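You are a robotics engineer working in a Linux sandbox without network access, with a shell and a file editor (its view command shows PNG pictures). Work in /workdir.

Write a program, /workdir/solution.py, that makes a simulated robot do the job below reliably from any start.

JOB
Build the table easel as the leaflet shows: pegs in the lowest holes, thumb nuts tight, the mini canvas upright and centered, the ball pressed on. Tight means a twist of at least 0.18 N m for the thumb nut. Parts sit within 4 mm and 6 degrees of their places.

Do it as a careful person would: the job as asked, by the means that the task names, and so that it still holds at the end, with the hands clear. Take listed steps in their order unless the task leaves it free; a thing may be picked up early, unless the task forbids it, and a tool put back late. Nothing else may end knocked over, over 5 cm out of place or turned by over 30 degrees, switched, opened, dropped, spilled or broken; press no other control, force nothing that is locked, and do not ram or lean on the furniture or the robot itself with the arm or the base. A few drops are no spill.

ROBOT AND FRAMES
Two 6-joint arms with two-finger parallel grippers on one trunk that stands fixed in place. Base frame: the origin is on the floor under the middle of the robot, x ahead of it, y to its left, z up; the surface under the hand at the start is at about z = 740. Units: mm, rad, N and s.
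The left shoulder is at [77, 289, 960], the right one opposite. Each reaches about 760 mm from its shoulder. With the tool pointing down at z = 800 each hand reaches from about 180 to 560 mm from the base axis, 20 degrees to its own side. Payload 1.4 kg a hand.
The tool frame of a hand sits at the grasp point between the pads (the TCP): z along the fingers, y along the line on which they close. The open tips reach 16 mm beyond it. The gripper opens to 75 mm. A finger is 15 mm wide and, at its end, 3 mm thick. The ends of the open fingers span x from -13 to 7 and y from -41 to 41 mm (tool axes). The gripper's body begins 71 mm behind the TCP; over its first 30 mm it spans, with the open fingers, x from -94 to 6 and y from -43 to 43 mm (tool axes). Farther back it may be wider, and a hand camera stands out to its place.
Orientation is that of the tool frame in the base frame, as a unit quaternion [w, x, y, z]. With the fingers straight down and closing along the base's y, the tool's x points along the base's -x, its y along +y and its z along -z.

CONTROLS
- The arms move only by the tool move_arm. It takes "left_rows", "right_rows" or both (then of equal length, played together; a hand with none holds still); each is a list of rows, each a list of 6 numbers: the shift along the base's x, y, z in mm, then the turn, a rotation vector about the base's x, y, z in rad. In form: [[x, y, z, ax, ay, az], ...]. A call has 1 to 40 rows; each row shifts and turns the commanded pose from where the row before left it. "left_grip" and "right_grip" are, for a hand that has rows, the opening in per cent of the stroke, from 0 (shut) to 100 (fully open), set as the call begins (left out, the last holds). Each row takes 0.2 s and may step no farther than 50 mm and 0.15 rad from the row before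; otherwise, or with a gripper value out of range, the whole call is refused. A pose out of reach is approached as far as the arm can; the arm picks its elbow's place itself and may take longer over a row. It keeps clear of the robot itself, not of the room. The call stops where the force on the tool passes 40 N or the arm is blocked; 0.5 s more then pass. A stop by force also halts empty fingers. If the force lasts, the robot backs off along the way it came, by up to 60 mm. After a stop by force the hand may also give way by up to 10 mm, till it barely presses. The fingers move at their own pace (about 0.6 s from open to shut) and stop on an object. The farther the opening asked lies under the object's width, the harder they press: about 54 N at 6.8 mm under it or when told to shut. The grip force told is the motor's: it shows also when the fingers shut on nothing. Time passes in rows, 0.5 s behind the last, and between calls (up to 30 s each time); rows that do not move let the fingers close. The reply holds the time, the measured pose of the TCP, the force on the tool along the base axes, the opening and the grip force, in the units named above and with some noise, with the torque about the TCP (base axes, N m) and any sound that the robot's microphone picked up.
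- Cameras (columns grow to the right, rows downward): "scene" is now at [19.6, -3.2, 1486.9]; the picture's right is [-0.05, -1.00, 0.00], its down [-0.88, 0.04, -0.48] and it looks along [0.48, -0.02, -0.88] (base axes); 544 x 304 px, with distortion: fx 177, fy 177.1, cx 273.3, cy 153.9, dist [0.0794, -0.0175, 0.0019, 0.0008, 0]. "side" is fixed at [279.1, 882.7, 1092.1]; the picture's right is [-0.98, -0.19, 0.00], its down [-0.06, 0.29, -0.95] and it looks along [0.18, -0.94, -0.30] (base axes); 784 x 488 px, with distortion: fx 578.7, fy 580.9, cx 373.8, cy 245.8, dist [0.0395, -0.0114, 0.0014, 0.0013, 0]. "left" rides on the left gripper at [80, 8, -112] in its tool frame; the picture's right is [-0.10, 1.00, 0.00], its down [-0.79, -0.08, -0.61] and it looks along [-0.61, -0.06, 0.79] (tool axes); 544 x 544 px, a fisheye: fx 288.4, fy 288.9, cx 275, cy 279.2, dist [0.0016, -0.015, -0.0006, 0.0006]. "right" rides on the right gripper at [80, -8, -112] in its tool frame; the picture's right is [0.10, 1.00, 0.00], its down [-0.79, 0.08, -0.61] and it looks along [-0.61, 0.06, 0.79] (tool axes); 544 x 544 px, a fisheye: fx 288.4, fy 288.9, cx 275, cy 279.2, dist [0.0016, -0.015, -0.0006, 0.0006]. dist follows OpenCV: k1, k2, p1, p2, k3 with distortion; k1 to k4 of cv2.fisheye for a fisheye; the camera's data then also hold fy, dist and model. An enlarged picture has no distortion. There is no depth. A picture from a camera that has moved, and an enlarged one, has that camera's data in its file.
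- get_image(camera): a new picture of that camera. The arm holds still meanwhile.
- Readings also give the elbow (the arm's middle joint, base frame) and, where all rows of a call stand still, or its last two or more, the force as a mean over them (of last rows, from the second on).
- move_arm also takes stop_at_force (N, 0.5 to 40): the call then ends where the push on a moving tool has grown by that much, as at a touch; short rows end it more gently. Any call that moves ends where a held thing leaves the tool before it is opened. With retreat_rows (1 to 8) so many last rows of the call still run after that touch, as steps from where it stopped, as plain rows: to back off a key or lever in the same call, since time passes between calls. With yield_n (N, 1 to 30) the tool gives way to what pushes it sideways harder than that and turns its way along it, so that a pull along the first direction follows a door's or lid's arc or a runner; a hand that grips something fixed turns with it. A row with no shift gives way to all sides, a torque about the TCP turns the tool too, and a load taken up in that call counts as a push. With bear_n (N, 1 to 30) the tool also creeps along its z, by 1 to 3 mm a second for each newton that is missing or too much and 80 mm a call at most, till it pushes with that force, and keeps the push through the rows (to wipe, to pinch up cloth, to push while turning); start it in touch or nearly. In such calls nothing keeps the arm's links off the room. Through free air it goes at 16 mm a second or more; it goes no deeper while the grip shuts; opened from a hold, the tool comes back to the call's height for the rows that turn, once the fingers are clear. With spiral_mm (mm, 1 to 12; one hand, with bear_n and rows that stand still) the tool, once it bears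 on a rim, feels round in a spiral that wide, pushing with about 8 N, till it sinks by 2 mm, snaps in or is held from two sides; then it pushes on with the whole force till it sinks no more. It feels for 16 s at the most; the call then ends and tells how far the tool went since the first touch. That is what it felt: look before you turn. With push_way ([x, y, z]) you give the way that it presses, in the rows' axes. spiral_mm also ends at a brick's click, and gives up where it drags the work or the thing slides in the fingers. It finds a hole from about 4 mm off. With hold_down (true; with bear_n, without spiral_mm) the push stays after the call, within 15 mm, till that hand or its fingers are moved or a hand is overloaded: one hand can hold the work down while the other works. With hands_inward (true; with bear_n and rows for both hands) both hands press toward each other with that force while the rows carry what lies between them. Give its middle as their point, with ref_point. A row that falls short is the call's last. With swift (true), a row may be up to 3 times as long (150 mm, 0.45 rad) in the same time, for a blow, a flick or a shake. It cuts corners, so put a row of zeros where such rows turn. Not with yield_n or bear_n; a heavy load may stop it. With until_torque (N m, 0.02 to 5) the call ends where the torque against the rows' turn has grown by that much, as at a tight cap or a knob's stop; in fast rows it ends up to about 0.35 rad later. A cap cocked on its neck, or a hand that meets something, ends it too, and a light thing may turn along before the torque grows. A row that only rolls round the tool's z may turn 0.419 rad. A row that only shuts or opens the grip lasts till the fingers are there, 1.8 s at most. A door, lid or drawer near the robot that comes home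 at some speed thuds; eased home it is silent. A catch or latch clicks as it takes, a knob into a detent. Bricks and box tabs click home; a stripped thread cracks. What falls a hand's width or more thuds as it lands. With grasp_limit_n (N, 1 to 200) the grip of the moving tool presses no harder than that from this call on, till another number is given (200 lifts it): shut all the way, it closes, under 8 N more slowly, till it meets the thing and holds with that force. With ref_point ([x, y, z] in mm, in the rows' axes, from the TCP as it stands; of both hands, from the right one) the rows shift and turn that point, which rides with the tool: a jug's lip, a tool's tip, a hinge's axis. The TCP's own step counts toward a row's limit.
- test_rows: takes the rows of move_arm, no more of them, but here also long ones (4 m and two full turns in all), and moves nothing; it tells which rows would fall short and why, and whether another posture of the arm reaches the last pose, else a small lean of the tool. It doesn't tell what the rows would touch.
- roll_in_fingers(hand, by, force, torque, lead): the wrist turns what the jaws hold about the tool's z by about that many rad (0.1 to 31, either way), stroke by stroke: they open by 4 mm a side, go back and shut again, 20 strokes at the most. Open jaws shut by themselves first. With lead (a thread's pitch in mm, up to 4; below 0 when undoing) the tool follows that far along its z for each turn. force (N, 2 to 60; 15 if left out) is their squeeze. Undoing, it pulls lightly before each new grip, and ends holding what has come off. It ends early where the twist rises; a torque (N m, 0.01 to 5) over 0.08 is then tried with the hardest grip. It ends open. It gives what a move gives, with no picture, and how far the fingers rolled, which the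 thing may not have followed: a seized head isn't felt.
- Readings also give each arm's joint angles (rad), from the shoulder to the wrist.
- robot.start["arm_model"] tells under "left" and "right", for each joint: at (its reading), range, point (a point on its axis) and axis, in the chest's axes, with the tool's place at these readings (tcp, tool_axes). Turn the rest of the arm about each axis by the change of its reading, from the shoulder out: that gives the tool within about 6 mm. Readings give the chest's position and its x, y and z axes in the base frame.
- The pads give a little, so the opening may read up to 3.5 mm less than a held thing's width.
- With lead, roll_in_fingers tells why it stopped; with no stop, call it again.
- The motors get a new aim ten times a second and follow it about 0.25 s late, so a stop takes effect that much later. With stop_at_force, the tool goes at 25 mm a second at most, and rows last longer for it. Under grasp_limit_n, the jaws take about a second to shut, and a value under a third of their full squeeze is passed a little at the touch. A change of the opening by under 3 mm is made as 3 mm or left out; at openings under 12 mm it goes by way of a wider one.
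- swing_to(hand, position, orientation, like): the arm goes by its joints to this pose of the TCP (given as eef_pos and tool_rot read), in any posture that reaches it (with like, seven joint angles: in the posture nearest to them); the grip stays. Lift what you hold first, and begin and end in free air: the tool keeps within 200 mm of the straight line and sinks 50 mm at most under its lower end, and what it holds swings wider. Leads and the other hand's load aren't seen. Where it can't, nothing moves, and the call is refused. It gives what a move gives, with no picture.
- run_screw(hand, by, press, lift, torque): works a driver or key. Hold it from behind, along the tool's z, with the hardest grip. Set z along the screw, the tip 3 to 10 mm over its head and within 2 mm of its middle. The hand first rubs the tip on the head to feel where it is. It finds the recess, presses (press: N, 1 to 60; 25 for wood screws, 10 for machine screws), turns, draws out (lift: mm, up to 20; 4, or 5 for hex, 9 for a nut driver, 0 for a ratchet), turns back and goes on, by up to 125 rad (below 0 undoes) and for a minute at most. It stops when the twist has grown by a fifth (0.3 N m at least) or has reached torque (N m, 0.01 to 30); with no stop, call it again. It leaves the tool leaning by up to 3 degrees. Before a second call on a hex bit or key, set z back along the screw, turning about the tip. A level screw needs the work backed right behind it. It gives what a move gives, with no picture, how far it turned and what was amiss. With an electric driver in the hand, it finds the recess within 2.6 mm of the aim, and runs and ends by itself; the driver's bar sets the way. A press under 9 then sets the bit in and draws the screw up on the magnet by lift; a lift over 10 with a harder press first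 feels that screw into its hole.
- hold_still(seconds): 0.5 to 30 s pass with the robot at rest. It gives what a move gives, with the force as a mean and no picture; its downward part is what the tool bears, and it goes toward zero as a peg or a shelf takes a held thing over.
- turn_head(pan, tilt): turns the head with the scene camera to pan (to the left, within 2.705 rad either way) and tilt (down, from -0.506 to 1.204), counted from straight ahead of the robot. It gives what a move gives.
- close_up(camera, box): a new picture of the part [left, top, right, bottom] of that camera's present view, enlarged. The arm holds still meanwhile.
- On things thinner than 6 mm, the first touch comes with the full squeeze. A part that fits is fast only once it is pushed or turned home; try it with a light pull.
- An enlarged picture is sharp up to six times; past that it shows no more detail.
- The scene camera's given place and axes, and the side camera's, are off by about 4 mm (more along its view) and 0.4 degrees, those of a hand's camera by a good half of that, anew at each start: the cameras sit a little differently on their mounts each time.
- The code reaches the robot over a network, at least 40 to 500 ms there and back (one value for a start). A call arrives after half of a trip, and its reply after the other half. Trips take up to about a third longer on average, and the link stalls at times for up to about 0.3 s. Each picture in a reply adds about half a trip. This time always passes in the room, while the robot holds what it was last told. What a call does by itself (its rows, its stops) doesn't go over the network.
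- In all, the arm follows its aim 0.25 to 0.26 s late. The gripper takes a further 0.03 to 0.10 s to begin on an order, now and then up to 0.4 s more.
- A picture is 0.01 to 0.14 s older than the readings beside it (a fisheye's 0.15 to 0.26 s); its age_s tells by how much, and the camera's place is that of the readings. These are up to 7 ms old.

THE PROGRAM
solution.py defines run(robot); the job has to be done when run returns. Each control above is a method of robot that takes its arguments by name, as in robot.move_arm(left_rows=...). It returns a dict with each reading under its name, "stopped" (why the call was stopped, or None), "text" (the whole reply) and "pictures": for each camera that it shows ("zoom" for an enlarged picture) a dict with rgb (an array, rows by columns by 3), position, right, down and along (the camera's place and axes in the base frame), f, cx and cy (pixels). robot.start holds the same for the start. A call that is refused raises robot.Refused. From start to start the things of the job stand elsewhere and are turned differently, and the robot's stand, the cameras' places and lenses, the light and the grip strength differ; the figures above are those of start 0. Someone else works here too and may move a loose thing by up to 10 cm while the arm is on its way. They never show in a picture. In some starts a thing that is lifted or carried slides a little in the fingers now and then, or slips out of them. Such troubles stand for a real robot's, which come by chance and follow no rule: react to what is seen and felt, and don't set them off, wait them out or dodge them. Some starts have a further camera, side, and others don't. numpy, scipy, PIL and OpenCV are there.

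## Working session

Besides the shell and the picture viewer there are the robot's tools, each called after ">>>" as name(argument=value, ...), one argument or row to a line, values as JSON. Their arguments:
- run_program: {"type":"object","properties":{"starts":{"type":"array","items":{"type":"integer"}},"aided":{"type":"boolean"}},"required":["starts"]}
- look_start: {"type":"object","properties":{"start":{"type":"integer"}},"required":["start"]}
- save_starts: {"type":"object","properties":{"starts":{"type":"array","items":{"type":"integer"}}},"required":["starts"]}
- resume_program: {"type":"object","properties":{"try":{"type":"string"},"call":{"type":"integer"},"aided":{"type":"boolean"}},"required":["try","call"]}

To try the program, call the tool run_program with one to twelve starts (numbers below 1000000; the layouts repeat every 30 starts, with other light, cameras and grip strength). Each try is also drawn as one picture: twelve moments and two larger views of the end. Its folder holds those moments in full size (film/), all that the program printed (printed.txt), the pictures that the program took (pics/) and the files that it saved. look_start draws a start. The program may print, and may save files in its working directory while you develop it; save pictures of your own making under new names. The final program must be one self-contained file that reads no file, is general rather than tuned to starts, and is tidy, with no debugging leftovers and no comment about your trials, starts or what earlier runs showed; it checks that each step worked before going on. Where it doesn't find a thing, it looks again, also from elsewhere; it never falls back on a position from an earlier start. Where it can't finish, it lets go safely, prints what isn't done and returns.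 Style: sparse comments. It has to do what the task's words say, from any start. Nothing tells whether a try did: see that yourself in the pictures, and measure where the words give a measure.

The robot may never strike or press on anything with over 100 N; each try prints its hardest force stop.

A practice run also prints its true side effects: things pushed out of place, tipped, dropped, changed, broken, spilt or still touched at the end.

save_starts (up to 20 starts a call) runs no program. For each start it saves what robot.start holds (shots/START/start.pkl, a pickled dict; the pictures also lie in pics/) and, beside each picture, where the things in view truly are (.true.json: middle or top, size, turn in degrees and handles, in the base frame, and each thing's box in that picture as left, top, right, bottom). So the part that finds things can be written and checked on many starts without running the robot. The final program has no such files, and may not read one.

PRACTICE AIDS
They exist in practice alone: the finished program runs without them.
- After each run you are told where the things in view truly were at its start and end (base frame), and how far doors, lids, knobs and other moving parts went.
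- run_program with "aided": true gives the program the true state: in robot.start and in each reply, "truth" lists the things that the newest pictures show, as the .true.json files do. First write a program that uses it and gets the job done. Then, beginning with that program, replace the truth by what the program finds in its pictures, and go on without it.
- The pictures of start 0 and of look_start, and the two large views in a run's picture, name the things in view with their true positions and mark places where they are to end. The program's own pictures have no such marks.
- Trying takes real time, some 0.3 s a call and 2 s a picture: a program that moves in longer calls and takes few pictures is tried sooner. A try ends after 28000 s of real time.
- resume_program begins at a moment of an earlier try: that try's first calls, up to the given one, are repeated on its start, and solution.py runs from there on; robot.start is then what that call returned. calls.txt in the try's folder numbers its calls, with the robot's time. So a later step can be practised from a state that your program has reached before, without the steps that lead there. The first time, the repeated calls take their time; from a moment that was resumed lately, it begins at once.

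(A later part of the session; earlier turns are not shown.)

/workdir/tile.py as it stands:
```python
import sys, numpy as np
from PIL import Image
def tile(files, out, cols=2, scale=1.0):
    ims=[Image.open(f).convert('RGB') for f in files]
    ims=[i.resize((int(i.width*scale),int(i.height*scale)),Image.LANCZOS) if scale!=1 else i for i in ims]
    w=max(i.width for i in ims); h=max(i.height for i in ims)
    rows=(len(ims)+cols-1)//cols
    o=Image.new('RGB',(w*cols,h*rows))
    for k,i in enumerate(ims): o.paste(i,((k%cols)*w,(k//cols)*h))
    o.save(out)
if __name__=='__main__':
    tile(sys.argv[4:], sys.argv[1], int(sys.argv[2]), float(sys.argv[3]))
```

```bash
cd /workdir && F='^   watch\|^eye\|^confirm\|shown\|^stand\|SAVED'; echo 140; sed -n 150,200p runs/062_start140/log.txt | grep -v "$F" | cut -c1-180; echo 141; sed -n 252,285p runs/062_start141/log.txt | grep -v "$F" | cut -c1-180; echo 144; sed -n 272,310p runs/062_start144/log.txt | grep -v "$F" | cut -c1-180
```

```text
140
shut 24.1 26 [-0.39 -0.37 -0.07]
hold nut 0.78 [ 0.49  0.47 -1.06  0.52 -1.09 -0.08] 24.1
hold nut 0.81 [-0.07  0.36 -0.02  0.14 -0.23 -0.16] 24.1
put None [-3.7   1.64  2.96] [-0.07 -0.74  0.85  0.02  0.12  0.2 ]
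BASE ('right', np.float64(5.749958716566716))
look base 0.81 [1.1] [-0.85 -1.02  0.    0.    0.   -0.09] [ 0.1  -0.04 -0.   -0.24  0.03  0.28]
look base 0.77 [1.04] [ 0.04  0.25  0.    0.    0.   -0.02] [-0.79 -0.12 -0.53  0.   -0.17  0.06]
at grip [-0.98  1.41  1.53  0.02  0.19 -0.03] None [-5.1  -3.01  1.33]
shut 39.2 34 [ 0.29 -2.28  4.24]
TROUBLE the fingers missed the base 
BASE ('right', np.float64(6.756958016757111))
look base 0.91 [1.3] [-0.98 -1.03  0.    0.    0.   -0.14] [ 0.38  0.07  0.3  -0.02  0.11 -0.02]
look base 0.86 [1.17] [-0.09  0.08  0.    0.    0.    0.04] [-0.11 -0.02 -0.14  0.01 -0.1   0.03]
at grip [-0.15 -1.39  0.35  0.13 -0.08 -0.13] None [-5.73 -3.31  0.92]
shut 39.5 34 [-2.31 -3.91  5.97]
TROUBLE the fingers missed the base 
BASE ('right', np.float64(7.149711273489719))
look base 0.78 [1.04] [ 1.09  1.71  0.    0.    0.   -0.  ] [-0.1   0.1  -0.06  0.14  0.15 -0.13]
look base 0.82 [1.12] [-1.97 -0.45  0.    0.    0.    0.22] [ 0.23 -0.39 -0.48  0.09 -0.06 -0.07]
at grip [ 0.44  0.3   2.32 -0.08 -0.17  0.18] None [-5.74 -3.16  1.12]
shut 33.6 34 [1.51 0.2  0.78]
141
CLOCK 2 peg 364 45 [-1,1,0] [0,1,0] [0,-1,0]
DIRECT peg left 1000.0 [[0.0, -1.0, 0.0, -0.0], [0.61, 0.0, 0.79, -11.3], [-0.79, 0.0, 0.61, -5.67]]
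STAGED False ('right', np.float64(11.16), array([ 341.67, -147.04,  747.04]))
look peg 0.95 [1.44 0.59 1.42] [-0.66  0.    2.13 -0.    0.52 -0.  ] [ 0.08 -0.03  0.05  0.   -0.05  0.02]
look peg 0.95 [1.44] [ 0.02  0.    0.28  0.    0.13 -0.  ] [ 0.09 -0.05 -0.11  0.   -0.06  0.02]
   # 231 move_arm stopped in row 6 (right hand): the force on the tool changed by as much as was asked; the commanded pose now lies on the row's line, as far along as the tool got
at grip [0.27 0.65 3.75 0.25 0.13 0.14] stopped in row 6 (right hand): the force on the tool changed by as much as was asked; the commanded pose now lies on the row's line, as far 
shut 0.0 14 [ 1.72 -0.23  4.79]
TROUBLE the fingers missed the peg 
DIRECT peg left 1000.0 [[0.0, -1.0, 0.0, -0.0], [0.61, 0.0, 0.79, -11.3], [-0.79, 0.0, 0.61, -5.67]]
STAGED False ('right', np.float64(13.63), array([ 374.01, -129.35,  747.04]))
look peg 0.88 [1.34 0.59 1.32] [-0.49  0.    0.19 -0.    0.76 -0.  ] [ 0.25  0.01 -0.5  -0.    0.01 -0.  ]
look peg 0.87 [1.32] [-0.15 -0.   -0.25 -0.    0.07 -0.  ] [ 0.17 -0.06 -0.11 -0.    0.01 -0.  ]
at grip [ 0.22 -0.12 -0.36  0.04 -0.15  0.12] None [-0.27 -0.64  1.15]
shut 36.8 38 [-0.57 -0.61  0.87]
hold peg 0.29 [-0.11  0.17  0.11  0.15  0.15  0.12] 36.8
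hold peg 0.31 [-1.16  4.52  0.11 -0.04  0.35  0.33] 36.8
hold peg 0.33 [ 0.65  8.09 -0.02 -0.24  0.6  -2.66] 36.8
hold peg 0.32 [-0.33  0.42  0.17  0.06  0.67  0.11] 36.8
hold peg 0.3 [-3.42  2.01  0.09  0.07 -0.35  1.37] 36.8
hold peg 0.29 [-2.29  4.95  0.01  0.02  0.44  7.85] 36.8
144
CLOCK 2 peg 394 47 [0,1,0] [1,0,0] [1,-1,0]
DIRECT peg left 1000.0 [[0.0, -1.0, 0.0, -0.0], [0.71, 0.0, 0.71, -10.51], [-0.71, -0.0, 0.71, -7.51]]
STAGED True ('right', np.float64(17.12), array([ 434.39, -344.03,  747.01]))
look peg 0.96 [1.47 0.55 1.45] [-0.75 -0.   -0.66 -0.   -2.74  0.  ] [ 0.11  0.03  0.09  0.03 -0.02 -0.03]
look peg 0.93 [1.42] [-0.66  0.    0.33 -0.   -1.84  0.  ] [ 0.34 -0.01  0.51  0.01  0.01 -0.01]
at grip [ 0.14  0.62  1.12  0.18 -0.02 -0.15] None [-8.1  -2.58  2.05]
shut 37.2 38 [-0.16  0.03  0.77]
hold peg 0.74 [-0.84  1.44  0.36 -1.64 -0.42  0.59] 37.2
hold peg 0.61 [-0.67 -0.13  0.22 -1.81 -0.36  0.24] 37.2
hold peg 0.76 [  3.89   1.96   0.78  -2.27  -1.24 -13.71] 37.2
put None [-2.88  0.85  6.7 ] [ 0.82  2.52  4.98  1.46 -0.84  0.08]
examine peg [-0.01  0.02  1.  ] 11 [-0.24 -0.89] 0.6426507214767063
TROUBLE the peg isn't where it was 
   try peg 0 0.81 [ 438.57 -360.19] -105 1.41
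   try peg 1 0.61 [ 445.49 -360.77] 45 1.0
   merit peg 1.876280156726903
found peg [ 455.21 -365.3   747.04]
examine peg [ 0.05 -0.02  1.  ] 8 [ 0.87 -0.28] 1.1472831682684554
examine peg [-0.86 -0.38  0.34] 8 [ 0.94 -0.95] 2.7427503851337662
DIRECT peg right 3.0 [[0.0, -1.0, 0.0, -0.0], [0.71, 0.0, 0.71, -10.51], [-0.71, -0.0, 0.71, -7.51]]
look peg 0.95 [1.45 0.47 1.43] [ 0.8   0.    2.21  0.    0.9  -0.  ] [ 0.57  0.06  0.4  -0.01  0.01  0.  ]
look peg 0.97 [1.47] [ 0.27 -0.   -0.4  -0.   -0.02  0.  ] [-0.06  0.1   0.15 -0.01 -0.01  0.  ]
at grip [-0.4   0.53 -0.34  0.02  0.22 -0.15] None [-1.55  0.9   1.58]
shut 12.5 14 [-1.28  0.44  1.11]
hold peg 0.87 [-0.28 -0.95 -0.79 -0.16 -0.58  0.14] 12.5
line up [0.33]
```

```bash
cd /workdir && F='^   watch\|^eye\|^confirm\|^stand\|SAVED'; echo 145; sed -n 590,815p runs/062_start145/log.txt | grep -v "$F" | sed -z 's/ *shown \([0-9]*\)\n/w\1 /g' | cut -c1-130 | grep -v -e press -e rivals
```

```text
145
look canvas 0.88 [1.17] [-2.15  0.23  0.    0.    0.    0.14] [-1.21  0.09 -1.5   0.04  0.11 -0.03]
look canvas 0.81 [0.96] [-0.26  0.23  0.    0.    0.   -0.11] [ 0.66  0.04  0.65  0.01  0.13 -0.01]
at grip [ 0.56 -1.16  0.5   0.05 -0.33  0.46] None [ 1.6  -0.86  0.  ]
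UNRACK 0.0 [0. 0. 0. 0. 0. 0.] [0. 0. 0.]
shut 17.4 18 [ 0.82 -0.3   0.54]
hold canvas 0.86 [-2.43  0.03 -0.14 -0.24 -0.54  0.06] 17.4
line up [0.]
hold canvas 0.93 [ 0.2   0.09  0.1  -0.2   0.03  0.13] 17.4
w85  sight [ 6.74  1.54 24.36  0.65 -0.77 -0.37] at 8 [-0.8   0.23 -0.88]
w86  sight [-0.11 -0.42 11.61  0.19  0.66  0.49] at 8 [-1.1  1.2 -1.6]
w87  sight [ 0.63 -0.    5.15 -0.13  0.45  0.2 ] at 8 [ 0.1  0.  -0.5]
w88  sight [-1.44 -0.58  0.48 -0.28  0.23  0.09] at 10 [-0.5  0.5  1. ]
w89  sight [-1.38 -0.69  0.41  0.12  0.25  0.05] at 10 [-2.55  1.75 -1.56]
w90  sight [-1.36 -0.6   0.33  0.12  0.29  0.11] at 10 [ 3.21 -1.58  0.41]
w91  seated [-0.96  0.9  -0.2  -1.14  0.55 -0.3 ]
w93  inspected canvas [-4.85  2.56  2.39 -0.81 -0.17 -0.31]
RESEAT canvas right 1.5973556123550163 False
w94  seated [ 0.45  1.12 -1.66 -1.1   0.12 -0.24]
w95  seated [ 1.89  1.18 -1.08 -1.    0.07 -0.31]
shut 17.4 18 [2.15 0.37 0.95]
w96  sight [-1.    0.49  0.06 -0.99  0.26 -0.49] at 10 [2.15 0.37 0.95]
w97  sight [-0.4   0.62  0.2  -0.04  0.13 -0.49] at 10 [-2.9 -1.1  0.7]
w98  seated [-0.62  0.34  0.16 -0.66  0.22 -0.35]
w100  inspected canvas [-1.43 -1.37  0.11 -0.46  0.11  0.61]
CLOCK 9 canvas 1336 116 [0,-1,0] [0,1,0] [0,-2,-1] [0,-1,0] [1,0,-1] [0,2,1] [0,0,1] [0,1,1] [0,2,0] [-1,3,-1]
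DIRECT clamp right 0.48 [[0.0, 1.0, 0.0, 0.0], [0.92, 0.0, -0.38, 3.06], [-0.38, 0.0, -0.92, 26.39]]
look clamp 0.98 [1.49 0.99 1.47] [ 0.37 -0.13  0.    0.    0.   -0.5 ] [-0.05 -0.01 -0.11 -0.05  0.    0.02]
look clamp 0.98 [1.49] [0.28 0.16 0.   0.   0.   0.17] [-0.13 -0.09 -0.22  0.06  0.06 -0.02]
at grip [-0.22 -0.35 -0.48 -0.13  0.02 -0.23] None [-1.8  -0.13  1.  ]
shut 49.2 50 [-0.69  0.31  0.89]
hold clamp 0.97 [ 0.41 -1.08  0.51  0.04 -0.28 -0.06] 49.2
line up [0.14]
hold clamp 0.92 [ 0.41 -0.17 -0.07 -0.05 -0.28 -0.11] 49.2
w101  sight [ 0.47 -5.02 69.26  1.71  0.44 -0.29] at 36.5 [0.54 0.82 0.37]
w102  sight [ 0.52  0.57 39.6   0.39 -0.03  0.34] at 36.5 [1.  3.2 1.8]
w103  sight [-0.06 -0.12 33.16  0.12  0.06 -0.04] at 36.5 [1.8 2.5 0.4]
w104  sight [-0.47  0.06 12.7  -0.16 -0.32  0.55] at 7 [-1.2 -0.2  0.2]
w105  sight [-0.52 -0.57  3.84  0.39 -0.2  -0.3 ] at 7 [-0.6  0.7 -0.3]
w106  sight [-0.49 -0.02 -0.66 -0.4   0.04 -0.44] at 10 [1.  1.4 2.2]
w107  seated [-0.46 -0.54 -1.27 -2.58 -0.05 -0.34]
CLOCK 10 clamp 1408 126 [0,-1,0] [0,1,0] [0,-3,-1] [0,-1,0] [1,0,-1] [0,2,1] [0,0,1] [0,1,1] [0,2,0] [-1,3,-1] [-1,3,-1]
DIRECT ball right 1.1 [[-0.68, -0.26, 0.68, -6.33], [-0.18, 0.97, 0.18, -1.7], [-0.71, 0.0, -0.71, 17.55]]
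look ball 0.79 [1.21] [ 1.49  1.08  0.    0.    0.   -1.69] [ 0.07 -0.03 -0.03 -0.    0.    0.  ]
look ball 0.8 [1.23] [0.13 0.21 0.   0.   0.   2.19] [-0.16 -0.05 -0.22  0.01 -0.   -0.  ]
at grip [ 0.91  0.12  0.79  0.04 -0.03 -0.34] None [-3.4  -1.3   0.95]
shut 23.6 26 [-0.09  0.24  0.37]
hold ball 0.77 [-0.4   0.07  1.09  0.7  -2.68  0.02] 23.6
line up [0.]
hold ball 0.84 [-2.5  -0.32  0.77  0.2  -0.7   0.07] 23.6
w108  sight [-1.31 -0.83 28.25  0.06  0.23  0.07] at 8.5 [-1.49 -0.39 -1.6 ]
w109  sight [-0.87  0.86 12.19  0.39 -0.54 -0.03] at 8.5 [1.1 0.8 0.6]
w110  sight [-0.67 -0.76 11.82 -0.19 -0.57 -0.07] at 8.5 [-0.1 -1.5 -1.3]
w111  sight [-0.41 -1.53 11.93  0.08 -0.57  0.22] at 8.5 [-1.1 -1.7  0. ]
w112  sight [-1.03 -0.05  3.73 -0.29  0.73  0.27] at 8.5 [2.  1.1 0.7]
w113  seated [-1.31  0.01  2.48 -0.02 -0.02 -0.01]
STROKE right 7.499999999999999
w114  seated [ 0.44 -0.27  1.58  0.19  0.41 -0.28]
w115  seated [ 0.37 -0.33  1.6  -0.11  0.01  0.02]
   # 798 move_arm heard: snap
w116  seated [ 0.67 -0.59  0.55 -0.1   0.05 -0.1 ]
  LEAN [-0.22  2.26  0.11]
  drawn [-0.94 -7.9  -0.96] 24.9 [-4.23 -2.88 -3.18]
  drawn [-0.62  1.15 -0.68] 24.9 [3.27 2.88 3.21]
CLOCK 11 ball 1477 133 [0,-1,0] [0,1,0] [0,-3,-1] [0,-1,0] [1,0,-1] [0,2,1] [0,0,1] [0,1,1] [0,2,0] [-1,3,-1] [0,3,-1] [1,3,-2]
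HOLDER [ 0.  0. -0.  0.  0.  0.]
CLOCK 12 back 1477 133 [0,-1,0] [0,1,0] [0,-3,-1] [0,-1,0] [1,0,-1] [0,2,1] [0,0,1] [0,1,1] [0,2,0] [-1,3,-1] [0,3,-1] [1,3,-2]
w118  inspected canvas [-1.15  1.27  0.29 -0.65 -0.05  0.53]
w120  inspected canvas [ 2.82  3.65 -0.08 -0.71  0.16 -0.07]
RESEAT canvas right 2.5218208519220178 False
w121 w122  seated [ 4.78  1.32 -0.75 -0.85 -0.02 -0.21]
w123  seated [ 3.36  1.37  2.68 -0.66 -0.22 -0.3 ]
shut 17.4 18 [1.06 0.01 0.26]
w124  sight [-0.05  0.36 -0.22 -0.48  0.5  -1.1 ] at 10 [1.06 0.01 0.26]
w125  sight [ 0.09  0.09 -0.51  0.36  0.06 -0.81] at 10 [1.6 1.6 4. ]
w127  seated [ 0.08 -0.05 -0.08 -0.41  0.48 -1.06]
w129  inspected canvas [ 0.1   1.03  1.06 -0.52 -0.23 -0.31]
CLOCK 13 canvas 1571 156 [0,-1,0] [0,1,0] [0,-3,-1] [0,-1,0] [1,0,-1] [0,2,1] [0,0,1] [0,1,1] [0,2,0] [-1,3,-1] [0,3,-1] [0,4,-2]
w131  inspected clamp [-0.48  0.49 -0.34 -0.69 -0.01 -0.26]
CLOCK 14 clamp 1581 159 [0,-1,0] [0,1,0] [0,-3,-1] [0,-1,0] [1,0,-1] [0,2,1] [0,0,1] [0,1,1] [0,2,0] [-1,3,-1] [0,3,-1] [0,4,-2]
w133  inspected ball [ 0.3   0.    0.68  0.03 -0.02 -0.05]
CLOCK 15 ball 1587 161 [0,-1,0] [0,1,0] [0,-3,-1] [0,-1,0] [1,0,-1] [0,2,1] [0,0,1] [0,1,1] [0,2,0] [-1,3,-1] [0,3,-1] [0,4,-2]
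DONE 1587 161
```

```bash
cd /workdir/runs/062_start145 && python ../../tile.py /workdir/tmp/a.png 3 1 w093.jpg w120.jpg w122.jpg w123.jpg w100.jpg w118.jpg; grep -n -B1 -e 'shown 9[23]$' -e 'shown 1\(19\|20\|21\|22\)$' log.txt | cut -c1-330
```

```text
624-   watch canvas 0.78 [('canvas', 0.78), ('base', 0.89), ('upright', 0.0), ('upright', 0.88), ('peg', 0.0), ('peg', 0.0), ('ledge', 0.86), ('rail', 0.89), ('nut', 0.0), ('nut', 0.8), ('mast', 0.0)] [array([ 0.98,  1.12,  0.82,  0.22, -0.03, -0.24])]
625:     shown 92
--
627-   watch canvas 0.78 [('canvas', 0.77), ('base', 0.87), ('upright', 0.0), ('upright', 0.91), ('peg', 0.0), ('peg', 0.0), ('ledge', 0.85), ('rail', 0.89), ('nut', 0.0), ('nut', 0.79), ('mast', 0.0)] [array([ 0.41,  0.63,  0.16,  0.15,  0.  , -0.18])]
628:     shown 93
--
755-   watch canvas 0.93 [('canvas', 0.92), ('base', 0.73), ('upright', 0.17), ('upright', 0.5), ('peg', 0.71), ('peg', 0.69), ('ledge', 0.65), ('rail', 0.86), ('nut', 0.0), ('nut', 0.0), ('mast', 0.7), ('clamp', 0.0), ('ball', 0.0)] [array([ 0.71, -0.11,  0.26, -0.17,  0.11,  0.24])]
756:     shown 119
--
758-   watch canvas 0.92 [('canvas', 0.91), ('base', 0.71), ('upright', 0.2), ('upright', 0.58), ('peg', 0.75), ('peg', 0.7), ('ledge', 0.65), ('rail', 0.85), ('nut', 0.0), ('nut', 0.0), ('mast', 0.76), ('clamp', 0.0), ('ball', 0.0)] [array([ 0.08,  0.01,  0.11, -0.04,  0.03,  0.06])]
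759:     shown 120
--
762-   watch canvas 0.33 [('canvas', 0.31), ('base', 0.85), ('upright', 0.92), ('upright', 0.0), ('peg', 0.0), ('peg', 0.0), ('ledge', 0.88), ('rail', 0.88), ('nut', 0.73), ('nut', 0.0), ('mast', 0.82), ('clamp', 0.54), ('ball', 0.0)] [array([-0.34,  0.15, -0.04, -0.11,  0.12,  0.09])]
763:     shown 121
764-   watch canvas 0.89 [('canvas', 0.88), ('base', 0.85), ('upright', 0.72), ('upright', 0.0), ('peg', 0.0), ('peg', 0.0), ('ledge', 0.89), ('rail', 0.9), ('nut', 0.73), ('nut', 0.0), ('mast', 0.79), ('clamp', 0.55), ('ball', 0.0)] [array([-0.19, -0.04, -0.09, -0.09,  0.13,  0.08])]
765:     shown 122
```

View /workdir/tmp/a.png

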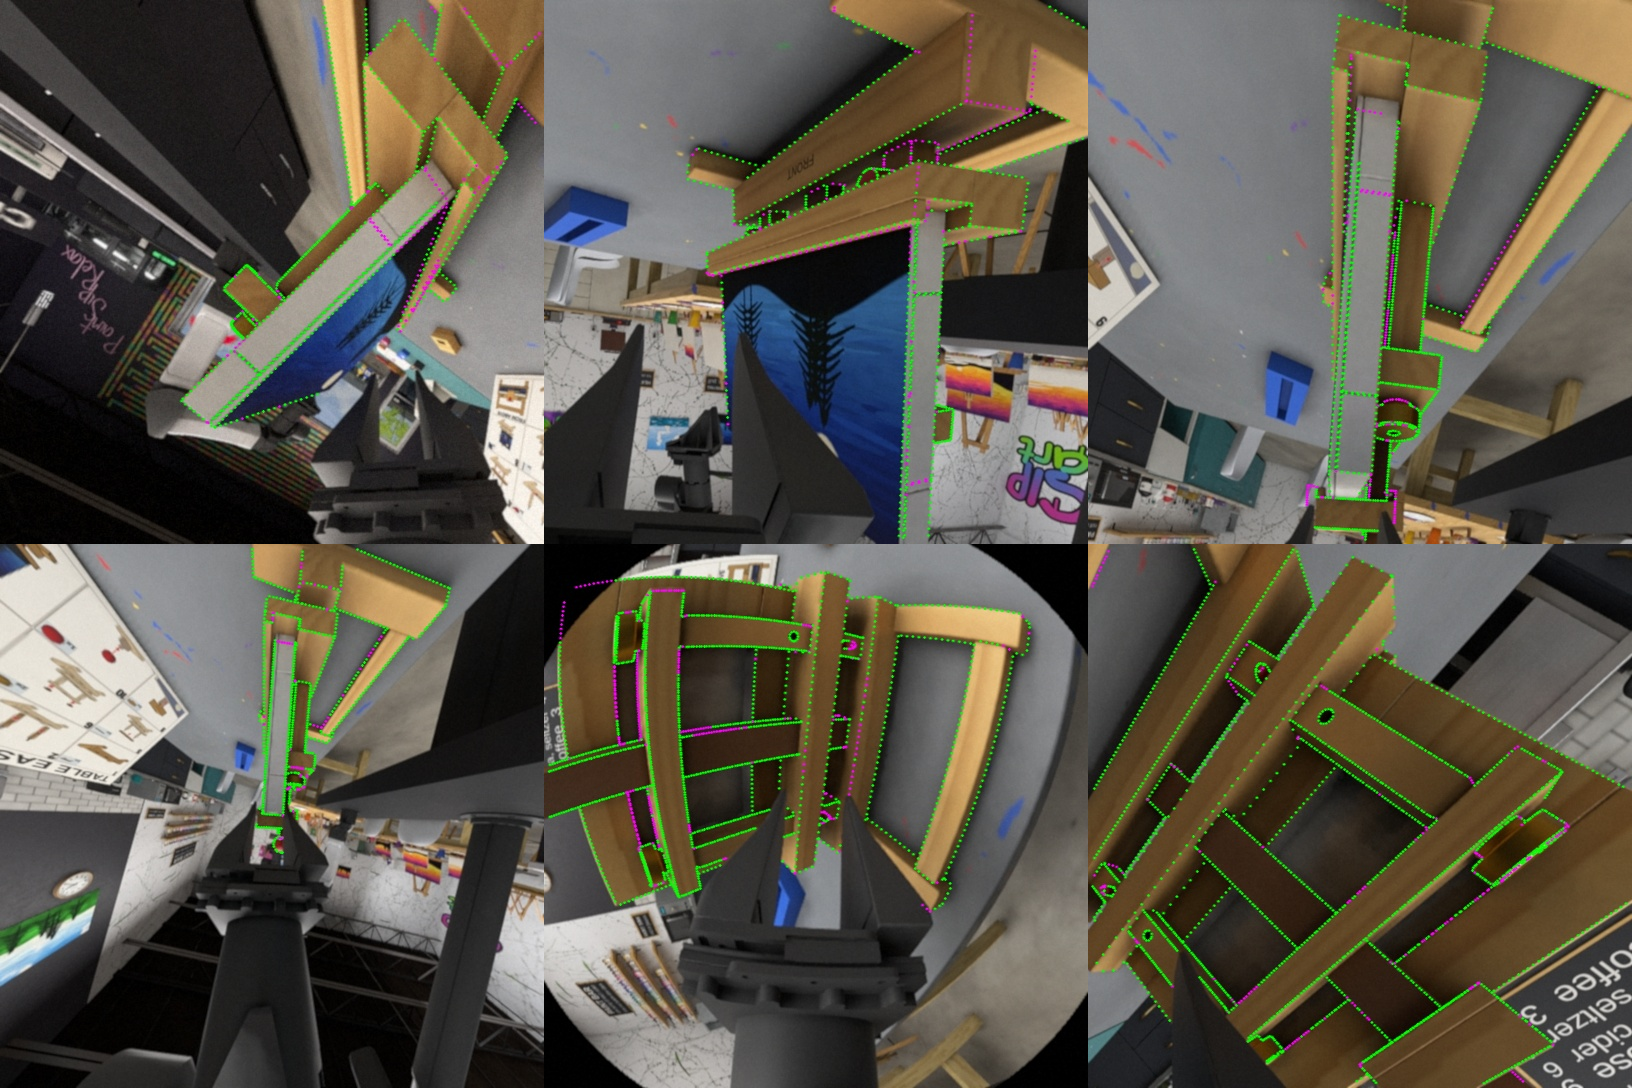

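```bash
cd /workdir && cat src/f_fit.py src/d_shape.py
```

```text
# ---------------------------------------------------------------- fitting shapes to pictures

class Node:
    """A frame hung on a parent. play (6 x k) spans its uncertain shift and turn about `pivot`, in its own axes."""

    def __init__(self, T, parent=None, shape=None, play=None, pivot=None):
        self.T, self.parent, self.shape = np.array(T, float), parent, shape
        self.loosen(play, pivot)

    def loosen(self, play=None, pivot=None):
        play = np.zeros(6) if play is None else np.asarray(play, float)
        if play.ndim == 1:
            play = np.diag(play * MM_DEG)[:, play > 0]
        self.play, self.pivot = play, np.zeros(3) if pivot is None else np.asarray(pivot, float)
        self.x = np.zeros(play.shape[1])
        return self

    def start_at(self, T):
        """Moves the node as near to the local pose T as its play allows."""
        D = inv(self.T) @ T
        d = np.r_[apply(D, self.pivot) - self.pivot, rotvec(D[:3, :3])]
        self.x = np.clip(np.linalg.lstsq(self.play / MM_DEG[:, None], d / MM_DEG, rcond=None)[0], -3, 3)

    def local(self):
        if not self.x.size:
            return self.T
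        d = self.play @ self.x
        R = rot(d[3:])
        return self.T @ pose(d[:3] + self.pivot - R @ self.pivot, R)

    def world(self):
        return self.local() if self.parent is None else self.parent.world() @ self.local()

    def ancestry(self):
        return [self] + ([] if self.parent is None else self.parent.ancestry())

    def put(self, T, parent=None, play=None):
        self.T, self.parent = np.array(T, float), parent
        return self.loosen(play, None if self.shape is None else self.shape.centre)


def first_hit(bodies, C, rays):
    """What rays from the camera C meet first: distance, normal (camera axes) and tint."""
    dist, normal, tint = np.full(len(rays), np.inf), np.zeros((len(rays), 3)), np.full(len(rays), GREY)
    for body in bodies:
        M = inv(body.world()) @ C
        own = rays @ M[:3, :3].T
        to = body.shape.centre - M[:3, 3]
        k = np.flatnonzero(to @ to - np.maximum(own @ to, 0) ** 2 < body.shape.radius ** 2)
        if k.size:
            d, n, t = body.shape.cast(M[:3, 3], own[k])
            closer = d < dist[k]
            k = k[closer]
            dist[k], normal[k], tint[k] = d[closer], n[closer] @ M[:3, :3], t[closer]
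    return dist, normal, tint


class Trace:
    """Points on the visible edges of one body in one view, and the picture's edges near each of them."""

    def __init__(self, view, body, bodies, reach, most=420):
        self.view, self.body, self.hung_on = view, body, body.ancestry() + view.node.ancestry()
        shape, C = body.shape, view.node.world()
        M = inv(C) @ body.world()
        a, b = shape.verts[shape.edges[:, 0]], shape.verts[shape.edges[:, 1]]
        to_eye = inv(M)[:3, 3] - (a + b) / 2
        to_eye /= norm(to_eye, axis=1, keepdims=True)
        facing = np.einsum("ijk,ik->ij", shape.sides, to_eye)
        fronts = (facing > 0).sum(1)
        live = np.where(shape.kinds == SHARP, fronts > 0, fronts == 1)
        e = np.flatnonzero(np.where(shape.kinds >= RIM, facing[:, 0] > 0.15, live))
        steps = np.maximum(1, (norm(b[e] - a[e], axis=1) / 0.5).astype(int))
        part = (np.arange(steps.sum()) - np.repeat(np.cumsum(steps) - steps, steps) + 0.5) / np.repeat(steps, steps)
        e, steps = np.repeat(e, steps), np.repeat(steps, steps)
        P = a[e] + (b[e] - a[e]) * part[:, None]
        Pc = apply(M, P)
        uv = view.pixels(Pc)
        along = view.pixels(apply(M, P + (b[e] - a[e]) / steps[:, None])) - uv
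        length = norm(along, axis=1)
        ok = (Pc[:, 2] > 0.35 * norm(Pc, axis=1)) & (uv > 4).all(1) & (uv < (view.w - 5, view.h - 5)).all(1)
        run = np.cumsum(length * ok)
        self.pace = max(2.5, run[-1] / most) if run.size else 2.5
        k = np.flatnonzero(np.diff(np.floor(run / self.pace), prepend=0) > 0)
        e, P, Pc, uv = e[k], P[k], Pc[k], uv[k]
        along = along[k] / length[k, None]
        across = along[:, ::-1] * (-1, 1)

        depth = norm(Pc, axis=1)
        rays = np.vstack([Pc / depth[:, None], view.rays(uv - 1.2 * across), view.rays(uv + 1.2 * across)])
        dist, normal, tint = (v.reshape(3, len(P), *v.shape[1:]) for v in first_hit(bodies, C, rays))
        rim = shape.kinds[e] >= RIM
        self.colour = CHROMA[tint[2]] - CHROMA[tint[1]]
        self.shade = (tint[1] == BLACK) * 1.0 - (tint[2] == BLACK)
        inward = view.pixels(apply(M, P + 0.1 * shape.sides[e, 1])) - uv
        self.shade[rim] = -(np.sign((inward * across).sum(1)) * np.where(shape.kinds[e] == SEAM, 3, 1))[rim]
        self.colour[rim] = 0
        crease = (normal[1] * normal[2]).sum(1) < 0.85
        step = np.abs(np.minimum(dist[1], 1e4) - np.minimum(dist[2], 1e4)) > 6 + 8 * depth / view.f[0]
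        self.worth = np.where(rim | (tint[1] != tint[2]), 1.0, np.where(crease, 0.6, 0.3 * step))
        self.worth[(shape.kinds[e] == SEAM) & (view.f[0] / depth < 1.5)] = 0
        clear = (dist[0] > depth - 0.8) & (np.minimum(dist[1], dist[2]) > depth - 3 - 10 * depth / view.f[0])
        k = np.flatnonzero(clear & (self.worth > 0))
        self.edge, self.P, self.uv, self.across = e[k], P[k], uv[k], across[k]
        self.colour, self.shade, self.worth = self.colour[k], self.shade[k], self.worth[k]
        self.scale, self.curved = view.f[0] / depth[k], shape.kinds[e[k]] == ROUND
        self.at, self.score = np.zeros((len(k), 5)), np.zeros((len(k), 5))
        if k.size:
            self._search(along[k], reach)

    def _search(self, along, reach):
        s = np.arange(-2 * int(reach + 4), 2 * int(reach + 4) + 1) * 0.5
        path = self.uv[:, None] + s[None, :, None] * self.across[:, None]
        rgb = sum(cv2.remap(self.view.smooth, (path + t * along[:, None]).astype(np.float32), None, cv2.INTER_LINEAR,
                            borderMode=cv2.BORDER_REPLICATE) for t in (-1.3, 0, 1.3)) / 3
        slope = norm(ndimage.gaussian_filter1d(rgb, 1.5, axis=1, order=1), axis=2)
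        total = rgb.sum(2) + 24
        chroma = np.stack([rgb[..., 0] - rgb[..., 2], rgb[..., 0] - rgb[..., 1]], -1) / total[..., None]
        d_light = np.log(np.roll(total, -3, 1) / np.roll(total, 3, 1))
        d_chroma = np.roll(chroma, -4, 1) - np.roll(chroma, 4, 1)
        size = (self.colour ** 2).sum(1)[:, None]
        match = (d_chroma * self.colour[:, None]).sum(2) / np.maximum(size, 1e-6)
        plain = np.where(self.shade[:, None] == 0, np.abs(d_light) / 0.2, d_light * self.shade[:, None] / 0.3)
        plain = np.clip(plain, 0, 1)
        score = np.where(size > 0.02, np.clip(2.0 * match, 0, 1) * 0.85 + 0.15 * plain * (match > -0.1), 0.8 * plain)
        score = np.maximum(score, 0.75 * plain * self.curved[:, None])
        left, right = np.roll(slope, 1, 1), np.roll(slope, -1, 1)
        peak = (slope > left) & (slope >= right) & (slope > 0.7) & (np.abs(s) <= reach)
        score = score * peak * np.sqrt(slope / ndimage.maximum_filter1d(slope + 1e-6, 9, axis=1))
        best = np.argsort(-score * (1 - 0.3 * np.abs(s) / reach), axis=1)[:, :5]
        fine = s + 0.25 * (left - right) / np.minimum(left - 2 * slope + right, -1e-6)
        self.at, self.score = np.take_along_axis(fine, best, 1), np.take_along_axis(score, best, 1)

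    def tally(self, longest=np.inf):
        """How much of the edges, up to some length, was found and how much was expected."""
        ends = self.body.shape.verts[self.body.shape.edges[self.edge]]
        counts = (norm(ends[:, 0] - ends[:, 1], axis=1) < longest) & (self.body.shape.kinds[self.edge] != SEAM)
        w = self.worth ** 2 * self.pace * counts
        return np.array([w @ np.minimum(self.hit / 0.6, 1), w.sum()])

    def offsets(self):
        M = inv(self.view.node.world()) @ self.body.world()
        return ((self.view.pixels(apply(M, self.P)) - self.uv) * self.across).sum(1)


class Fit:
    """Moves the loose nodes until the targets' edges lie on the edges in the views."""

    def __init__(self, views, targets, others=(), reach=6.0, rounds=3):
        bodies = list(targets) + [b for b in others if b not in targets]
        chained = [n for b in list(targets) + [v.node for v in views] for n in b.ancestry()]
        self.nodes = [n for n in dict.fromkeys(chained) if n.x.size]
        self.cuts = np.cumsum([0] + [n.x.size for n in self.nodes])
        self.cov = np.eye(self.cuts[-1])
        for i in range(rounds):
            self.traces = []
            for v in views:
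                for b in targets:
                    far = norm(apply(b.world(), b.shape.centre) - v.node.world()[:3, 3])
                    span = float(np.clip(reach * 0.35 ** i * v.f[0] / far, 3, 60))
                    t = Trace(v, b, bodies, span)
                    t.span = span
                    if len(t.P):
                        self.traces.append(t)
            if self.traces:
                self._solve(i == 0)

    def _put(self, x):
        for n, a, b in zip(self.nodes, self.cuts, self.cuts[1:]):
            n.x = x[a:b].copy()

    def _solve(self, wide):
        def stack(f):
            return np.concatenate([f(t) for t in self.traces])

        x0 = np.concatenate([np.zeros(0)] + [n.x for n in self.nodes])
        at, score, worth = stack(lambda t: t.at), stack(lambda t: t.score), stack(lambda t: t.worth)
        span = stack(lambda t: np.full(len(t.P), t.span))
        floor = stack(lambda t: np.maximum(0.6, 0.14 * t.scale))
        weight = worth * stack(lambda t: np.minimum(1.0, t.pace / t.scale / 3) * 0.5)
        J = np.zeros((len(at), len(x0)))
        for node, first in zip(self.nodes, self.cuts):
            for i in range(node.x.size):
                node.x[i] += 1e-3
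                J[:, first + i] = stack(lambda t: t.offsets() * 1e3 if node in t.hung_on else np.zeros(len(t.P)))
                node.x[i] -= 1e-3

        def agreement(d, sigma):
            r = at - (J @ d)[:, None]
            return r, score * np.exp(-0.5 * (r / sigma[:, None]) ** 2)

        def settle(d, spreads):
            H = np.eye(len(x0))
            for spread in spreads:
                sigma = np.maximum(span * spread, floor)
                r, p = agreement(d, sigma)
                p = p / (p.sum(1, keepdims=True) + 0.15) * (weight / sigma ** 2)[:, None]
                H = (J.T * p.sum(1)) @ J + np.eye(len(x0))
                d = d + np.linalg.solve(H, J.T @ (p * r).sum(1) - x0 - d)
            merit = 2 * weight @ agreement(d, 1.5 * floor)[1].max(1, initial=0) - 0.5 * (x0 + d) @ (x0 + d)
            return merit, d, H

        tries = [settle(np.zeros(len(x0)), np.geomspace(top, 0.02, 14)) for top in (0.6, 0.3, 0.12)]
        if wide and len(x0):
            rng = np.random.default_rng(0)
            seeds = rng.normal(size=(200, len(x0))) * rng.uniform(0.3, 1.5, (200, 1))
            seeds /= np.maximum(1, np.sqrt(((seeds @ J.T / span) ** 2).mean(1)) / 0.6)[:, None]
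            rank = [weight @ agreement(d, np.maximum(0.15 * span, floor))[1].max(1) for d in seeds]
            tries += [settle(seeds[i], np.geomspace(0.2, 0.02, 12)) for i in np.argsort(rank)[-8:]]
        _, d, H = max(tries, key=lambda t: t[0])
        self._put(x0 + d)
        self.cov = np.linalg.inv(H)
        hit, i = agreement(d, 1.8 * floor)[1].max(1, initial=0), 0
        for t in self.traces:
            t.hit, i = hit[i:i + len(t.P)], i + len(t.P)

    def tally(self, body, longest=np.inf):
        return sum((t.tally(longest) for t in self.traces if t.body is body), np.zeros(2))

    def quality(self, body, longest=np.inf):
        found, expected = self.tally(body, longest)
        return found / (expected + 8)

    def support(self, body):
        """The share of a body's edges that were found in the view that agrees least."""
        return min((np.divide(*t.tally() + 15) for t in self.traces if t.body is body), default=0)

    def likeness(self, body):
        """A quality that gives holes and ends more say, to tell a part from its mirror image."""
        return self.quality(body) + 0.5 * self.quality(body, 26)

    def own_cov(self, node):
        a = self.cuts[self.nodes.index(node)]
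        return self.cov[a:a + node.x.size, a:a + node.x.size]

    def keep(self, node):
        """Makes the fitted pose, and what is left of its uncertainty, the node's new starting point."""
        play = node.play @ np.linalg.cholesky(self.own_cov(node))
        node.T = node.local()
        node.loosen(play, node.pivot)


# ---------------------------------------------------------------- shapes

GREY, WOOD, BROWN, RED, BRASS, BLUE, WHITE, STEEL, BLACK = range(9)
CHROMA = np.array([[0, 0], [.28, .12], [.23, .15], [.48, .5], [.4, .1], [-.42, -.12], [.02, .01], [0, 0], [0, 0]])
SHARP, ROUND, RIM, SEAM = range(4)


class Shape:
    """Convex solids with the edges that a camera can see on them."""

    def __init__(self, tint):
        self.tint = tint
        self.verts, self.planes = np.zeros((0, 3)), np.zeros((0, 4))
        self.first, self.tints, self.hulls = [], [], []
        self.edges, self.sides, self.kinds = [], [], []

    def solid(self, pts, tint=None, T=np.eye(4), seen=True, smooth=0.7):
        pts = apply(T, pts)
        hull = ConvexHull(pts)
        eq, base = hull.equations, len(self.verts)
        for i, simplex in enumerate(hull.simplices):
            for k, j in enumerate(hull.neighbors[i]):
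                cos = eq[i, :3] @ eq[j, :3]
                if j > i and cos < 0.99999 and seen:
                    self.edges.append(np.delete(simplex, k) + base)
                    self.sides.append([eq[i, :3], eq[j, :3]])
                    self.kinds.append(SHARP if cos < smooth else ROUND)
        self.first.append(len(self.planes))
        self.tints.append(self.tint if tint is None else tint)
        self.hulls.append(pts)
        self.planes = np.vstack([self.planes, np.unique(eq.round(5), axis=0)])
        self.verts = np.vstack([self.verts, pts])
        return self

    def box(self, xs, ys, zs, **kw):
        return self.solid([(x, y, z) for x in xs for y in ys for z in zs], **kw)

    def bar(self, levels, **kw):
        """Rectangular sections (half width, half depth, z) joined along z."""
        return self.solid([(sx * a, sy * b, z) for a, b, z in levels for sx in (-1, 1) for sy in (-1, 1)], **kw)

    def lathe(self, levels, n=20, **kw):
        a = np.arange(n) * 2 * math.pi / n
        grow = 2 / (1 + math.cos(math.pi / n))
        return self.solid([(grow * r * math.cos(t), grow * r * math.sin(t), z) for r, z in levels for t in a], **kw)

    def rim(self, pts, T, kind=RIM):
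        """The mouth of a hole: a loop in the plane z = 0 of T, anticlockwise seen from +z."""
        base, n = len(self.verts), len(pts)
        pts = np.array([(x, y, 0.0) for x, y in pts])
        for i in range(n):
            inward = unit(np.cross(EZ, pts[(i + 1) % n] - pts[i]))
            self.edges.append(np.array([i, (i + 1) % n]) + base)
            self.sides.append([T[:3, 2], T[:3, :3] @ inward])
            self.kinds.append(kind)
        self.verts = np.vstack([self.verts, apply(T, pts)])
        return self

    def slot(self, a, b, T, kind=RIM):
        return self.rim([(-a, -b), (a, -b), (a, b), (-a, b)], T, kind)

    def seam(self, a, b, normal):
        """A fine dark line on a face; it only shows from near by."""
        along = np.subtract(b, a)
        return self.slot(0.35, norm(along) / 2, frame(np.add(a, b) / 2, normal, along), SEAM)

    def bore(self, r, T):
        return self.rim([(r * math.cos(t), r * math.sin(t)) for t in np.arange(16) * math.pi / 8], T)

    def done(self):
        self.edges = np.array(self.edges, int).reshape(-1, 2)
        self.sides = np.array(self.sides, float).reshape(-1, 2, 3)
        self.kinds, self.tints = np.array(self.kinds, int), np.array(self.tints, int)
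        self.low, self.high = self.verts.min(0), self.verts.max(0)
        self.centre = (self.low + self.high) / 2
        self.radius = norm(self.verts - self.centre, axis=1).max()
        return self

    def cast(self, origin, rays):
        """Distance, normal and tint where rays (own axes) first meet the shape."""
        n, d = self.planes[:, :3], self.planes[:, 3]
        den = rays @ n.T
        den[np.abs(den) < 1e-9] = 1e-9
        t = -(n @ origin + d) / den
        entry = np.where(den < 0, t, -np.inf)
        near = np.maximum.reduceat(entry, self.first, axis=1)
        far = np.minimum.reduceat(np.where(den > 0, t, np.inf), self.first, axis=1)
        near = np.where((near < far) & (near > 0), near, np.inf)
        which = near.argmin(1)
        dist = near[np.arange(len(rays)), which]
        face = np.abs(entry - np.where(np.isfinite(dist), dist, 0)[:, None]).argmin(1)
        return dist, n[face], self.tints[which]

    def distance(self, pts):
        """A lower bound of the points' distance from the shape, negative inside."""
        d = pts @ self.planes[:, :3].T + self.planes[:, 3]
        return np.maximum.reduceat(d, self.first, axis=1).min(1)

    def cloud(self, step):
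        """Points about `step` apart on the surface, corners first."""
        pts = [self.verts]
        for hull in self.hulls:
            for a, b, c in hull[ConvexHull(hull).simplices]:
                n = int(max(norm(a - b), norm(b - c), norm(c - a)) / step * 2) + 1
                u, v = (w[:, None] / n for w in np.triu_indices(n + 1))
                pts.append(a * u + b * (v - u) + c * (1 - v))
        pts = np.vstack(pts)
        pts = pts[self.distance(pts) > -0.1]
        tree, keep = cKDTree(pts), np.ones(len(pts), bool)
        for i in range(len(pts)):
            if keep[i]:
                keep[tree.query_ball_point(pts[i], 0.7 * step)] = False
                keep[i] = True
        return pts[keep]
```

```bash
cd /workdir && F='^   watch\|^eye\|^confirm\|^stand\|SAVED'; echo 146; sed -n 596,720p runs/062_start146/log.txt | grep -v "$F" | sed -z 's/ *shown \([0-9]*\)\n/w\1 /g' | cut -c1-130 | grep -v -e press -e rivals | head -70; echo 148;  sed -n 610,660p runs/062_start148/log.txt | grep -v "$F" | sed -z 's/ *shown \([0-9]*\)\n/w\1 /g' | cut -c1-130 | grep -v -e press -e rivals
```

```text
146
DIRECT clamp right 0.52 [[0.0, 1.0, 0.0, 0.0], [0.97, 0.0, -0.26, 14.07], [-0.26, 0.0, -0.97, 26.73]]
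look clamp 0.95 [1.46 0.94 1.44] [ 0.   -0.58  0.    0.    0.    0.03] [-0.16 -0.06 -0.83 -0.04  0.34  0.02]
look clamp 0.93 [1.42] [ 0.07 -0.16  0.    0.    0.   -0.01] [ 0.11 -0.05  0.14  0.01  0.13 -0.  ]
at grip [-0.88 -0.06  2.61 -0.09 -0.19  0.01] None [ 1.07 -0.18  1.03]
shut 49.4 50 [-1.99 -0.38  1.06]
hold clamp 0.89 [ 0.22 -0.23 -2.4   0.37 -0.05 -0.16] 49.4
line up [0.]
hold clamp 0.86 [ 0.14  0.06  0.09  0.03 -0.31 -0.01] 49.4
w90  sight [-6.31  1.06 72.61 -0.26 -0.48  0.43] at 36.5 [-1.31 -1.48 -1.53]
w91  sight [-0.43 -6.13 44.44  0.52  0.78 -0.03] at 36.5 [ 1.2  0.4 10.3]
w92  sight [-0.46 -6.06 46.54 -0.31  0.66 -0.12] at 36.5 [-0.3 -0.9 12.6]
w93  sight [-0.5  -5.94 46.72 -1.83  0.89  0.12] at 36.5 [-4.  -4.5 17.4]
w94  sight [-1.   -5.37 40.82  8.68  0.35  0.1 ] at 36.5 [-3.  -4.4 26.5]
STIR
w95 w96 TROUBLE the clamp can't be made out at the easel 
hold clamp 0.3 [-0.55  3.6  -1.82  4.36 -0.2   0.4 ] 49.4
hold clamp 0.3 [ 0.04  1.59 14.79 13.66  0.1  -0.09] 49.4
hold clamp 0.18 [-0.09  2.6  -4.16 64.49  0.1  -0.11] 49.4
   # 653 move_arm stopped in row 1 (right hand): the force on the tool changed by as much as was asked; the commanded pose now lie
put stopped in row 1 (right hand): the force on the tool changed by as much as was asked; the commanded pose now lies on the row's
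   try clamp 0 0.93 [ 334.42 -350.48] 99 1.4
   try clamp 0 0.93 [ 334.42 -350.48] -81 1.0
   try clamp 1 0.9 [ 335.89 -353.43] 108 0.81
   try clamp 1 0.9 [ 335.89 -353.43] -72 1.18
   try clamp 2 0.77 [ 324.3  -331.13] -171 0.77
   try clamp 2 0.75 [ 328.53 -357.8 ] 9 0.87
   try clamp 3 0.77 [ 324.3  -331.13] 9 0.88
   try clamp 3 0.75 [ 328.53 -357.8 ] -171 0.82
   try clamp 4 0.62 [ 326.83 -333.56] -72 0.58
   try clamp 4 0.62 [ 333.72 -357.79] 108 0.59
   try clamp 4 0.52 [ 317.52 -337.37] -27 0.41
   try clamp 4 0.51 [ 340.47 -355.78] 144 0.26
   try clamp 5 0.62 [ 326.83 -333.56] -9 0.63
   try clamp 5 0.62 [ 333.72 -357.79] 171 0.58
   try clamp 5 0.52 [ 317.52 -337.37] 36 0.48
   try clamp 5 0.51 [ 340.47 -355.78] -153 0.31
   merit clamp 1.9286294263397255
found clamp [ 334.72 -350.55  753.5 ]
examine clamp [ 0.02 -0.03  1.  ] 4 [ 0.99 -0.05  0.43  0.42  0.05  0.05] 0.5606193383092539
examine clamp [-0.46  0.79  0.4 ] 3 [ 0.92  0.14 -0.48 -0.47 -0.45 -0.43] 1.1902733367792022
DIRECT clamp right 0.51 [[0.0, 1.0, 0.0, 0.0], [0.97, 0.0, -0.26, 14.07], [-0.26, 0.0, -0.97, 26.73]]
look clamp 0.98 [1.48 0.96 1.46] [ 1.28  0.37  0.    0.    0.   -0.02] [-0.   -0.14 -0.19 -0.06  0.39 -0.  ]
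look clamp 0.98 [1.48] [-0.11 -0.14  0.    0.    0.   -0.13] [ 0.    0.04 -0.19  0.    0.01 -0.  ]
at grip [ 0.19  1.04 -0.95  0.1   0.01  0.33] None [-1.01 -0.41  1.69]
shut 49.4 50 [ 0.24 -0.98  2.08]
hold clamp 0.9 [0.06 0.53 1.26 0.68 0.28 0.22] 49.4
line up [0.]
hold clamp 0.85 [ 0.12  0.09  0.12 -0.2   0.44 -0.04] 49.4
w97  sight [-0.43  4.88 70.37 -0.75 -0.33  0.09] at 36.5 [-0.31 -0.09 -0.01]
w98  sight [-0.9  -0.02 40.58  0.02  0.1  -0.55] at 36.5 [ 0.8 -0.6  0.8]
w99  sight [ 0.45 -0.4  32.32  0.12  0.09  0.11] at 36.5 [3.5 1.5 1.8]
w100  sight [-0.51 -0.26 10.3   0.12  0.34  0.52] at 7 [0.4 1.4 0.9]
w101  sight [-0.17  0.08  3.23  0.11  0.23  0.52] at 7 [2.7 2.  0.9]
w102  sight [ 0.71  0.02  0.06 -0.33 -0.47  0.18] at 10 [0.7 0.8 0.7]
w103  seated [ 0.49  0.33 -0.42  0.15 -0.08 -0.45]
CLOCK 10 clamp 1424 115 [0,0,0] [0,1,0] [0,-2,0] [-1,-1,0] [-1,0,-1] [-1,2,1] [0,1,0] [0,2,0] [0,3,0] [0,4,-1] [0,4,-1]
DIRECT ball left 0.72 [[-0.92, 0.0, 0.38, -3.35], [0.0, 1.0, 0.0, 0.0], [-0.38, 0.0, -0.92, 19.08]]
look ball 0.8 [1.23] [ 2.1  -0.26  0.    0.    0.   -1.94] [ 0.28  0.02  0.42 -0.01  0.01  0.  ]
look ball 0.8 [1.22] [-1.13 -0.66  0.    0.    0.   -0.07] [-0.24  0.19  0.46 -0.01 -0.02  0.  ]
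at grip [ 0.61  0.03 -0.47 -0.05  0.09  0.13] None [-2.23  0.37  1.  ]
shut 23.8 26 [-0.98  0.48  0.97]
hold ball 0.87 [-1.54  0.31  1.11  0.09 -1.36 -0.05] 23.8
line up [0.6]
hold ball 0.92 [-0.17  0.31  0.12  0.06 -0.78 -0.14] 23.8
w104  sight [-0.24  2.12 25.74  0.71 -0.18 -0.29] at 8.5 [ 0.39 -0.91  0.19]
w105  sight [ 0.15 -0.49 12.94 -0.16 -0.76 -0.13] at 8.5 [ 0.9 -2.7  2.4]
w106  sight [-0.19  0.12  5.47 -0.9  -0.82  0.18] at 8.5 [ 1.9 -2.4  1.9]
w107  seated [ 0.16  0.41  2.08 -0.04  0.01  0.08]
STROKE right 7.499999999999999
w108  seated [0.4  1.03 3.01 0.01 0.04 0.  ]
148
 sight [ 0.14  0.33  9.41  0.31 -0.2   0.07] at 8 [ 3.7 -1.1  0.3]
w80  sight [ 0.85  0.12  4.92  0.28 -0.39  0.05] at 8 [ 1.7  0.2 -0.3]
w81  sight [ 0.23 -0.27 -0.03 -0.09 -0.05  0.19] at 10 [ 2.3 -1.2  0.1]
w83  seated [-0.01  0.46 -0.27 -1.17 -0.35 -0.38]
w85  inspected canvas [ 2.93 -0.08  1.17 -1.36 -0.09 -0.46]
RESEAT canvas left 1.0904450523588478 False
w86  seated [ 3.22  1.05 -5.84 -1.53  0.18 -0.19]
w87  seated [ 3.18  0.72 -4.97 -1.62  0.16 -0.18]
shut 17.4 18 [-0.42  0.4   0.84]
w88  sight [ 0.74  1.28 -3.18 -1.06  0.09 -0.06] at 10 [-0.42  0.4   0.84]
w89  sight [-1.06  2.06 -2.86  0.34  0.42  0.  ] at 10 [-2.9  2.  -0.7]
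w90  sight [-1.22  0.92 -1.31  0.48  0.36  0.  ] at 10 [-1.91  1.54 -1.75]
w91  sight [-1.85  1.6  -2.4   0.27  0.2  -0.12] at 10 [ 3.58 -1.88 -0.22]
w92  seated [-0.91  2.11  9.1  -0.59  0.    0.26]
w93 
```

```bash
cd /workdir/runs/ && python ../tile.py /workdir/tmp/a.png 2 0.75 062_start146/w090.jpg 062_start146/w091.jpg 062_start146/w093.jpg 062_start146/w094.jpg 062_start148/w083.jpg 062_start148/w088.jpg 062_start148/w092.jpg 062_start148/w085.jpg;  sed -n 660,680p 062_start148/log.txt | grep -v -e watch | cut -c1-150
```

```text
     shown 93
   rivals [-0.  3.  6.  9. 12.] [0.75 0.7  0.56 0.41 0.37]
     shown 94
 inspected canvas [-1.34 -0.69  0.    0.24  0.12 -0.41]
SAVED 10 call 758
CLOCK 9 canvas 1482 116 [0,0,0] [0,0,0] [0,-1,0] [0,-2,0] [-1,0,-1] [0,1,1] [0,0,1] [0,1,1] [-1,1,0] [-1,3,-1]
DIRECT clamp left 1.62 [[-0.87, 0.0, 0.5, -4.0], [0.0, 1.0, 0.0, 0.0], [-0.5, 0.0, -0.87, 25.93]]
look clamp 0.98 [1.47 1.06 1.45] [-0.43  0.74  0.    0.    0.    0.41] [-0.23 -0.06 -0.38  0.08  0.12 -0.04]
look clamp 0.96 [1.46] [ 0.72 -0.41  0.    0.    0.   -0.08] [ 0.35  0.18  0.08  0.01 -0.01 -0.01]
at grip [0.93 0.82 1.05 0.35 0.04 0.14] None [-4.61  3.71  0.67]
shut 57.0 58 [ 1.28 -0.69  1.4 ]
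hold clamp 0.9 [ 0.81  0.19 -0.58  0.25 -0.08 -0.  ] 57.0
line up [0.]
hold clamp 0.96 [0.06 0.19 0.   0.31 0.06 0.12] 57.0
eye 482 20 0.71 297 [-0.25  0.95 -0.18] [ 0.65  0.55 -0.53]
     shown 95
 sight [ 1.63 -6.64 69.82  1.67  0.73  0.42] at 36.5 [-3.02  1.29 -2.4 ]
SAVED 10h773 call 773
```

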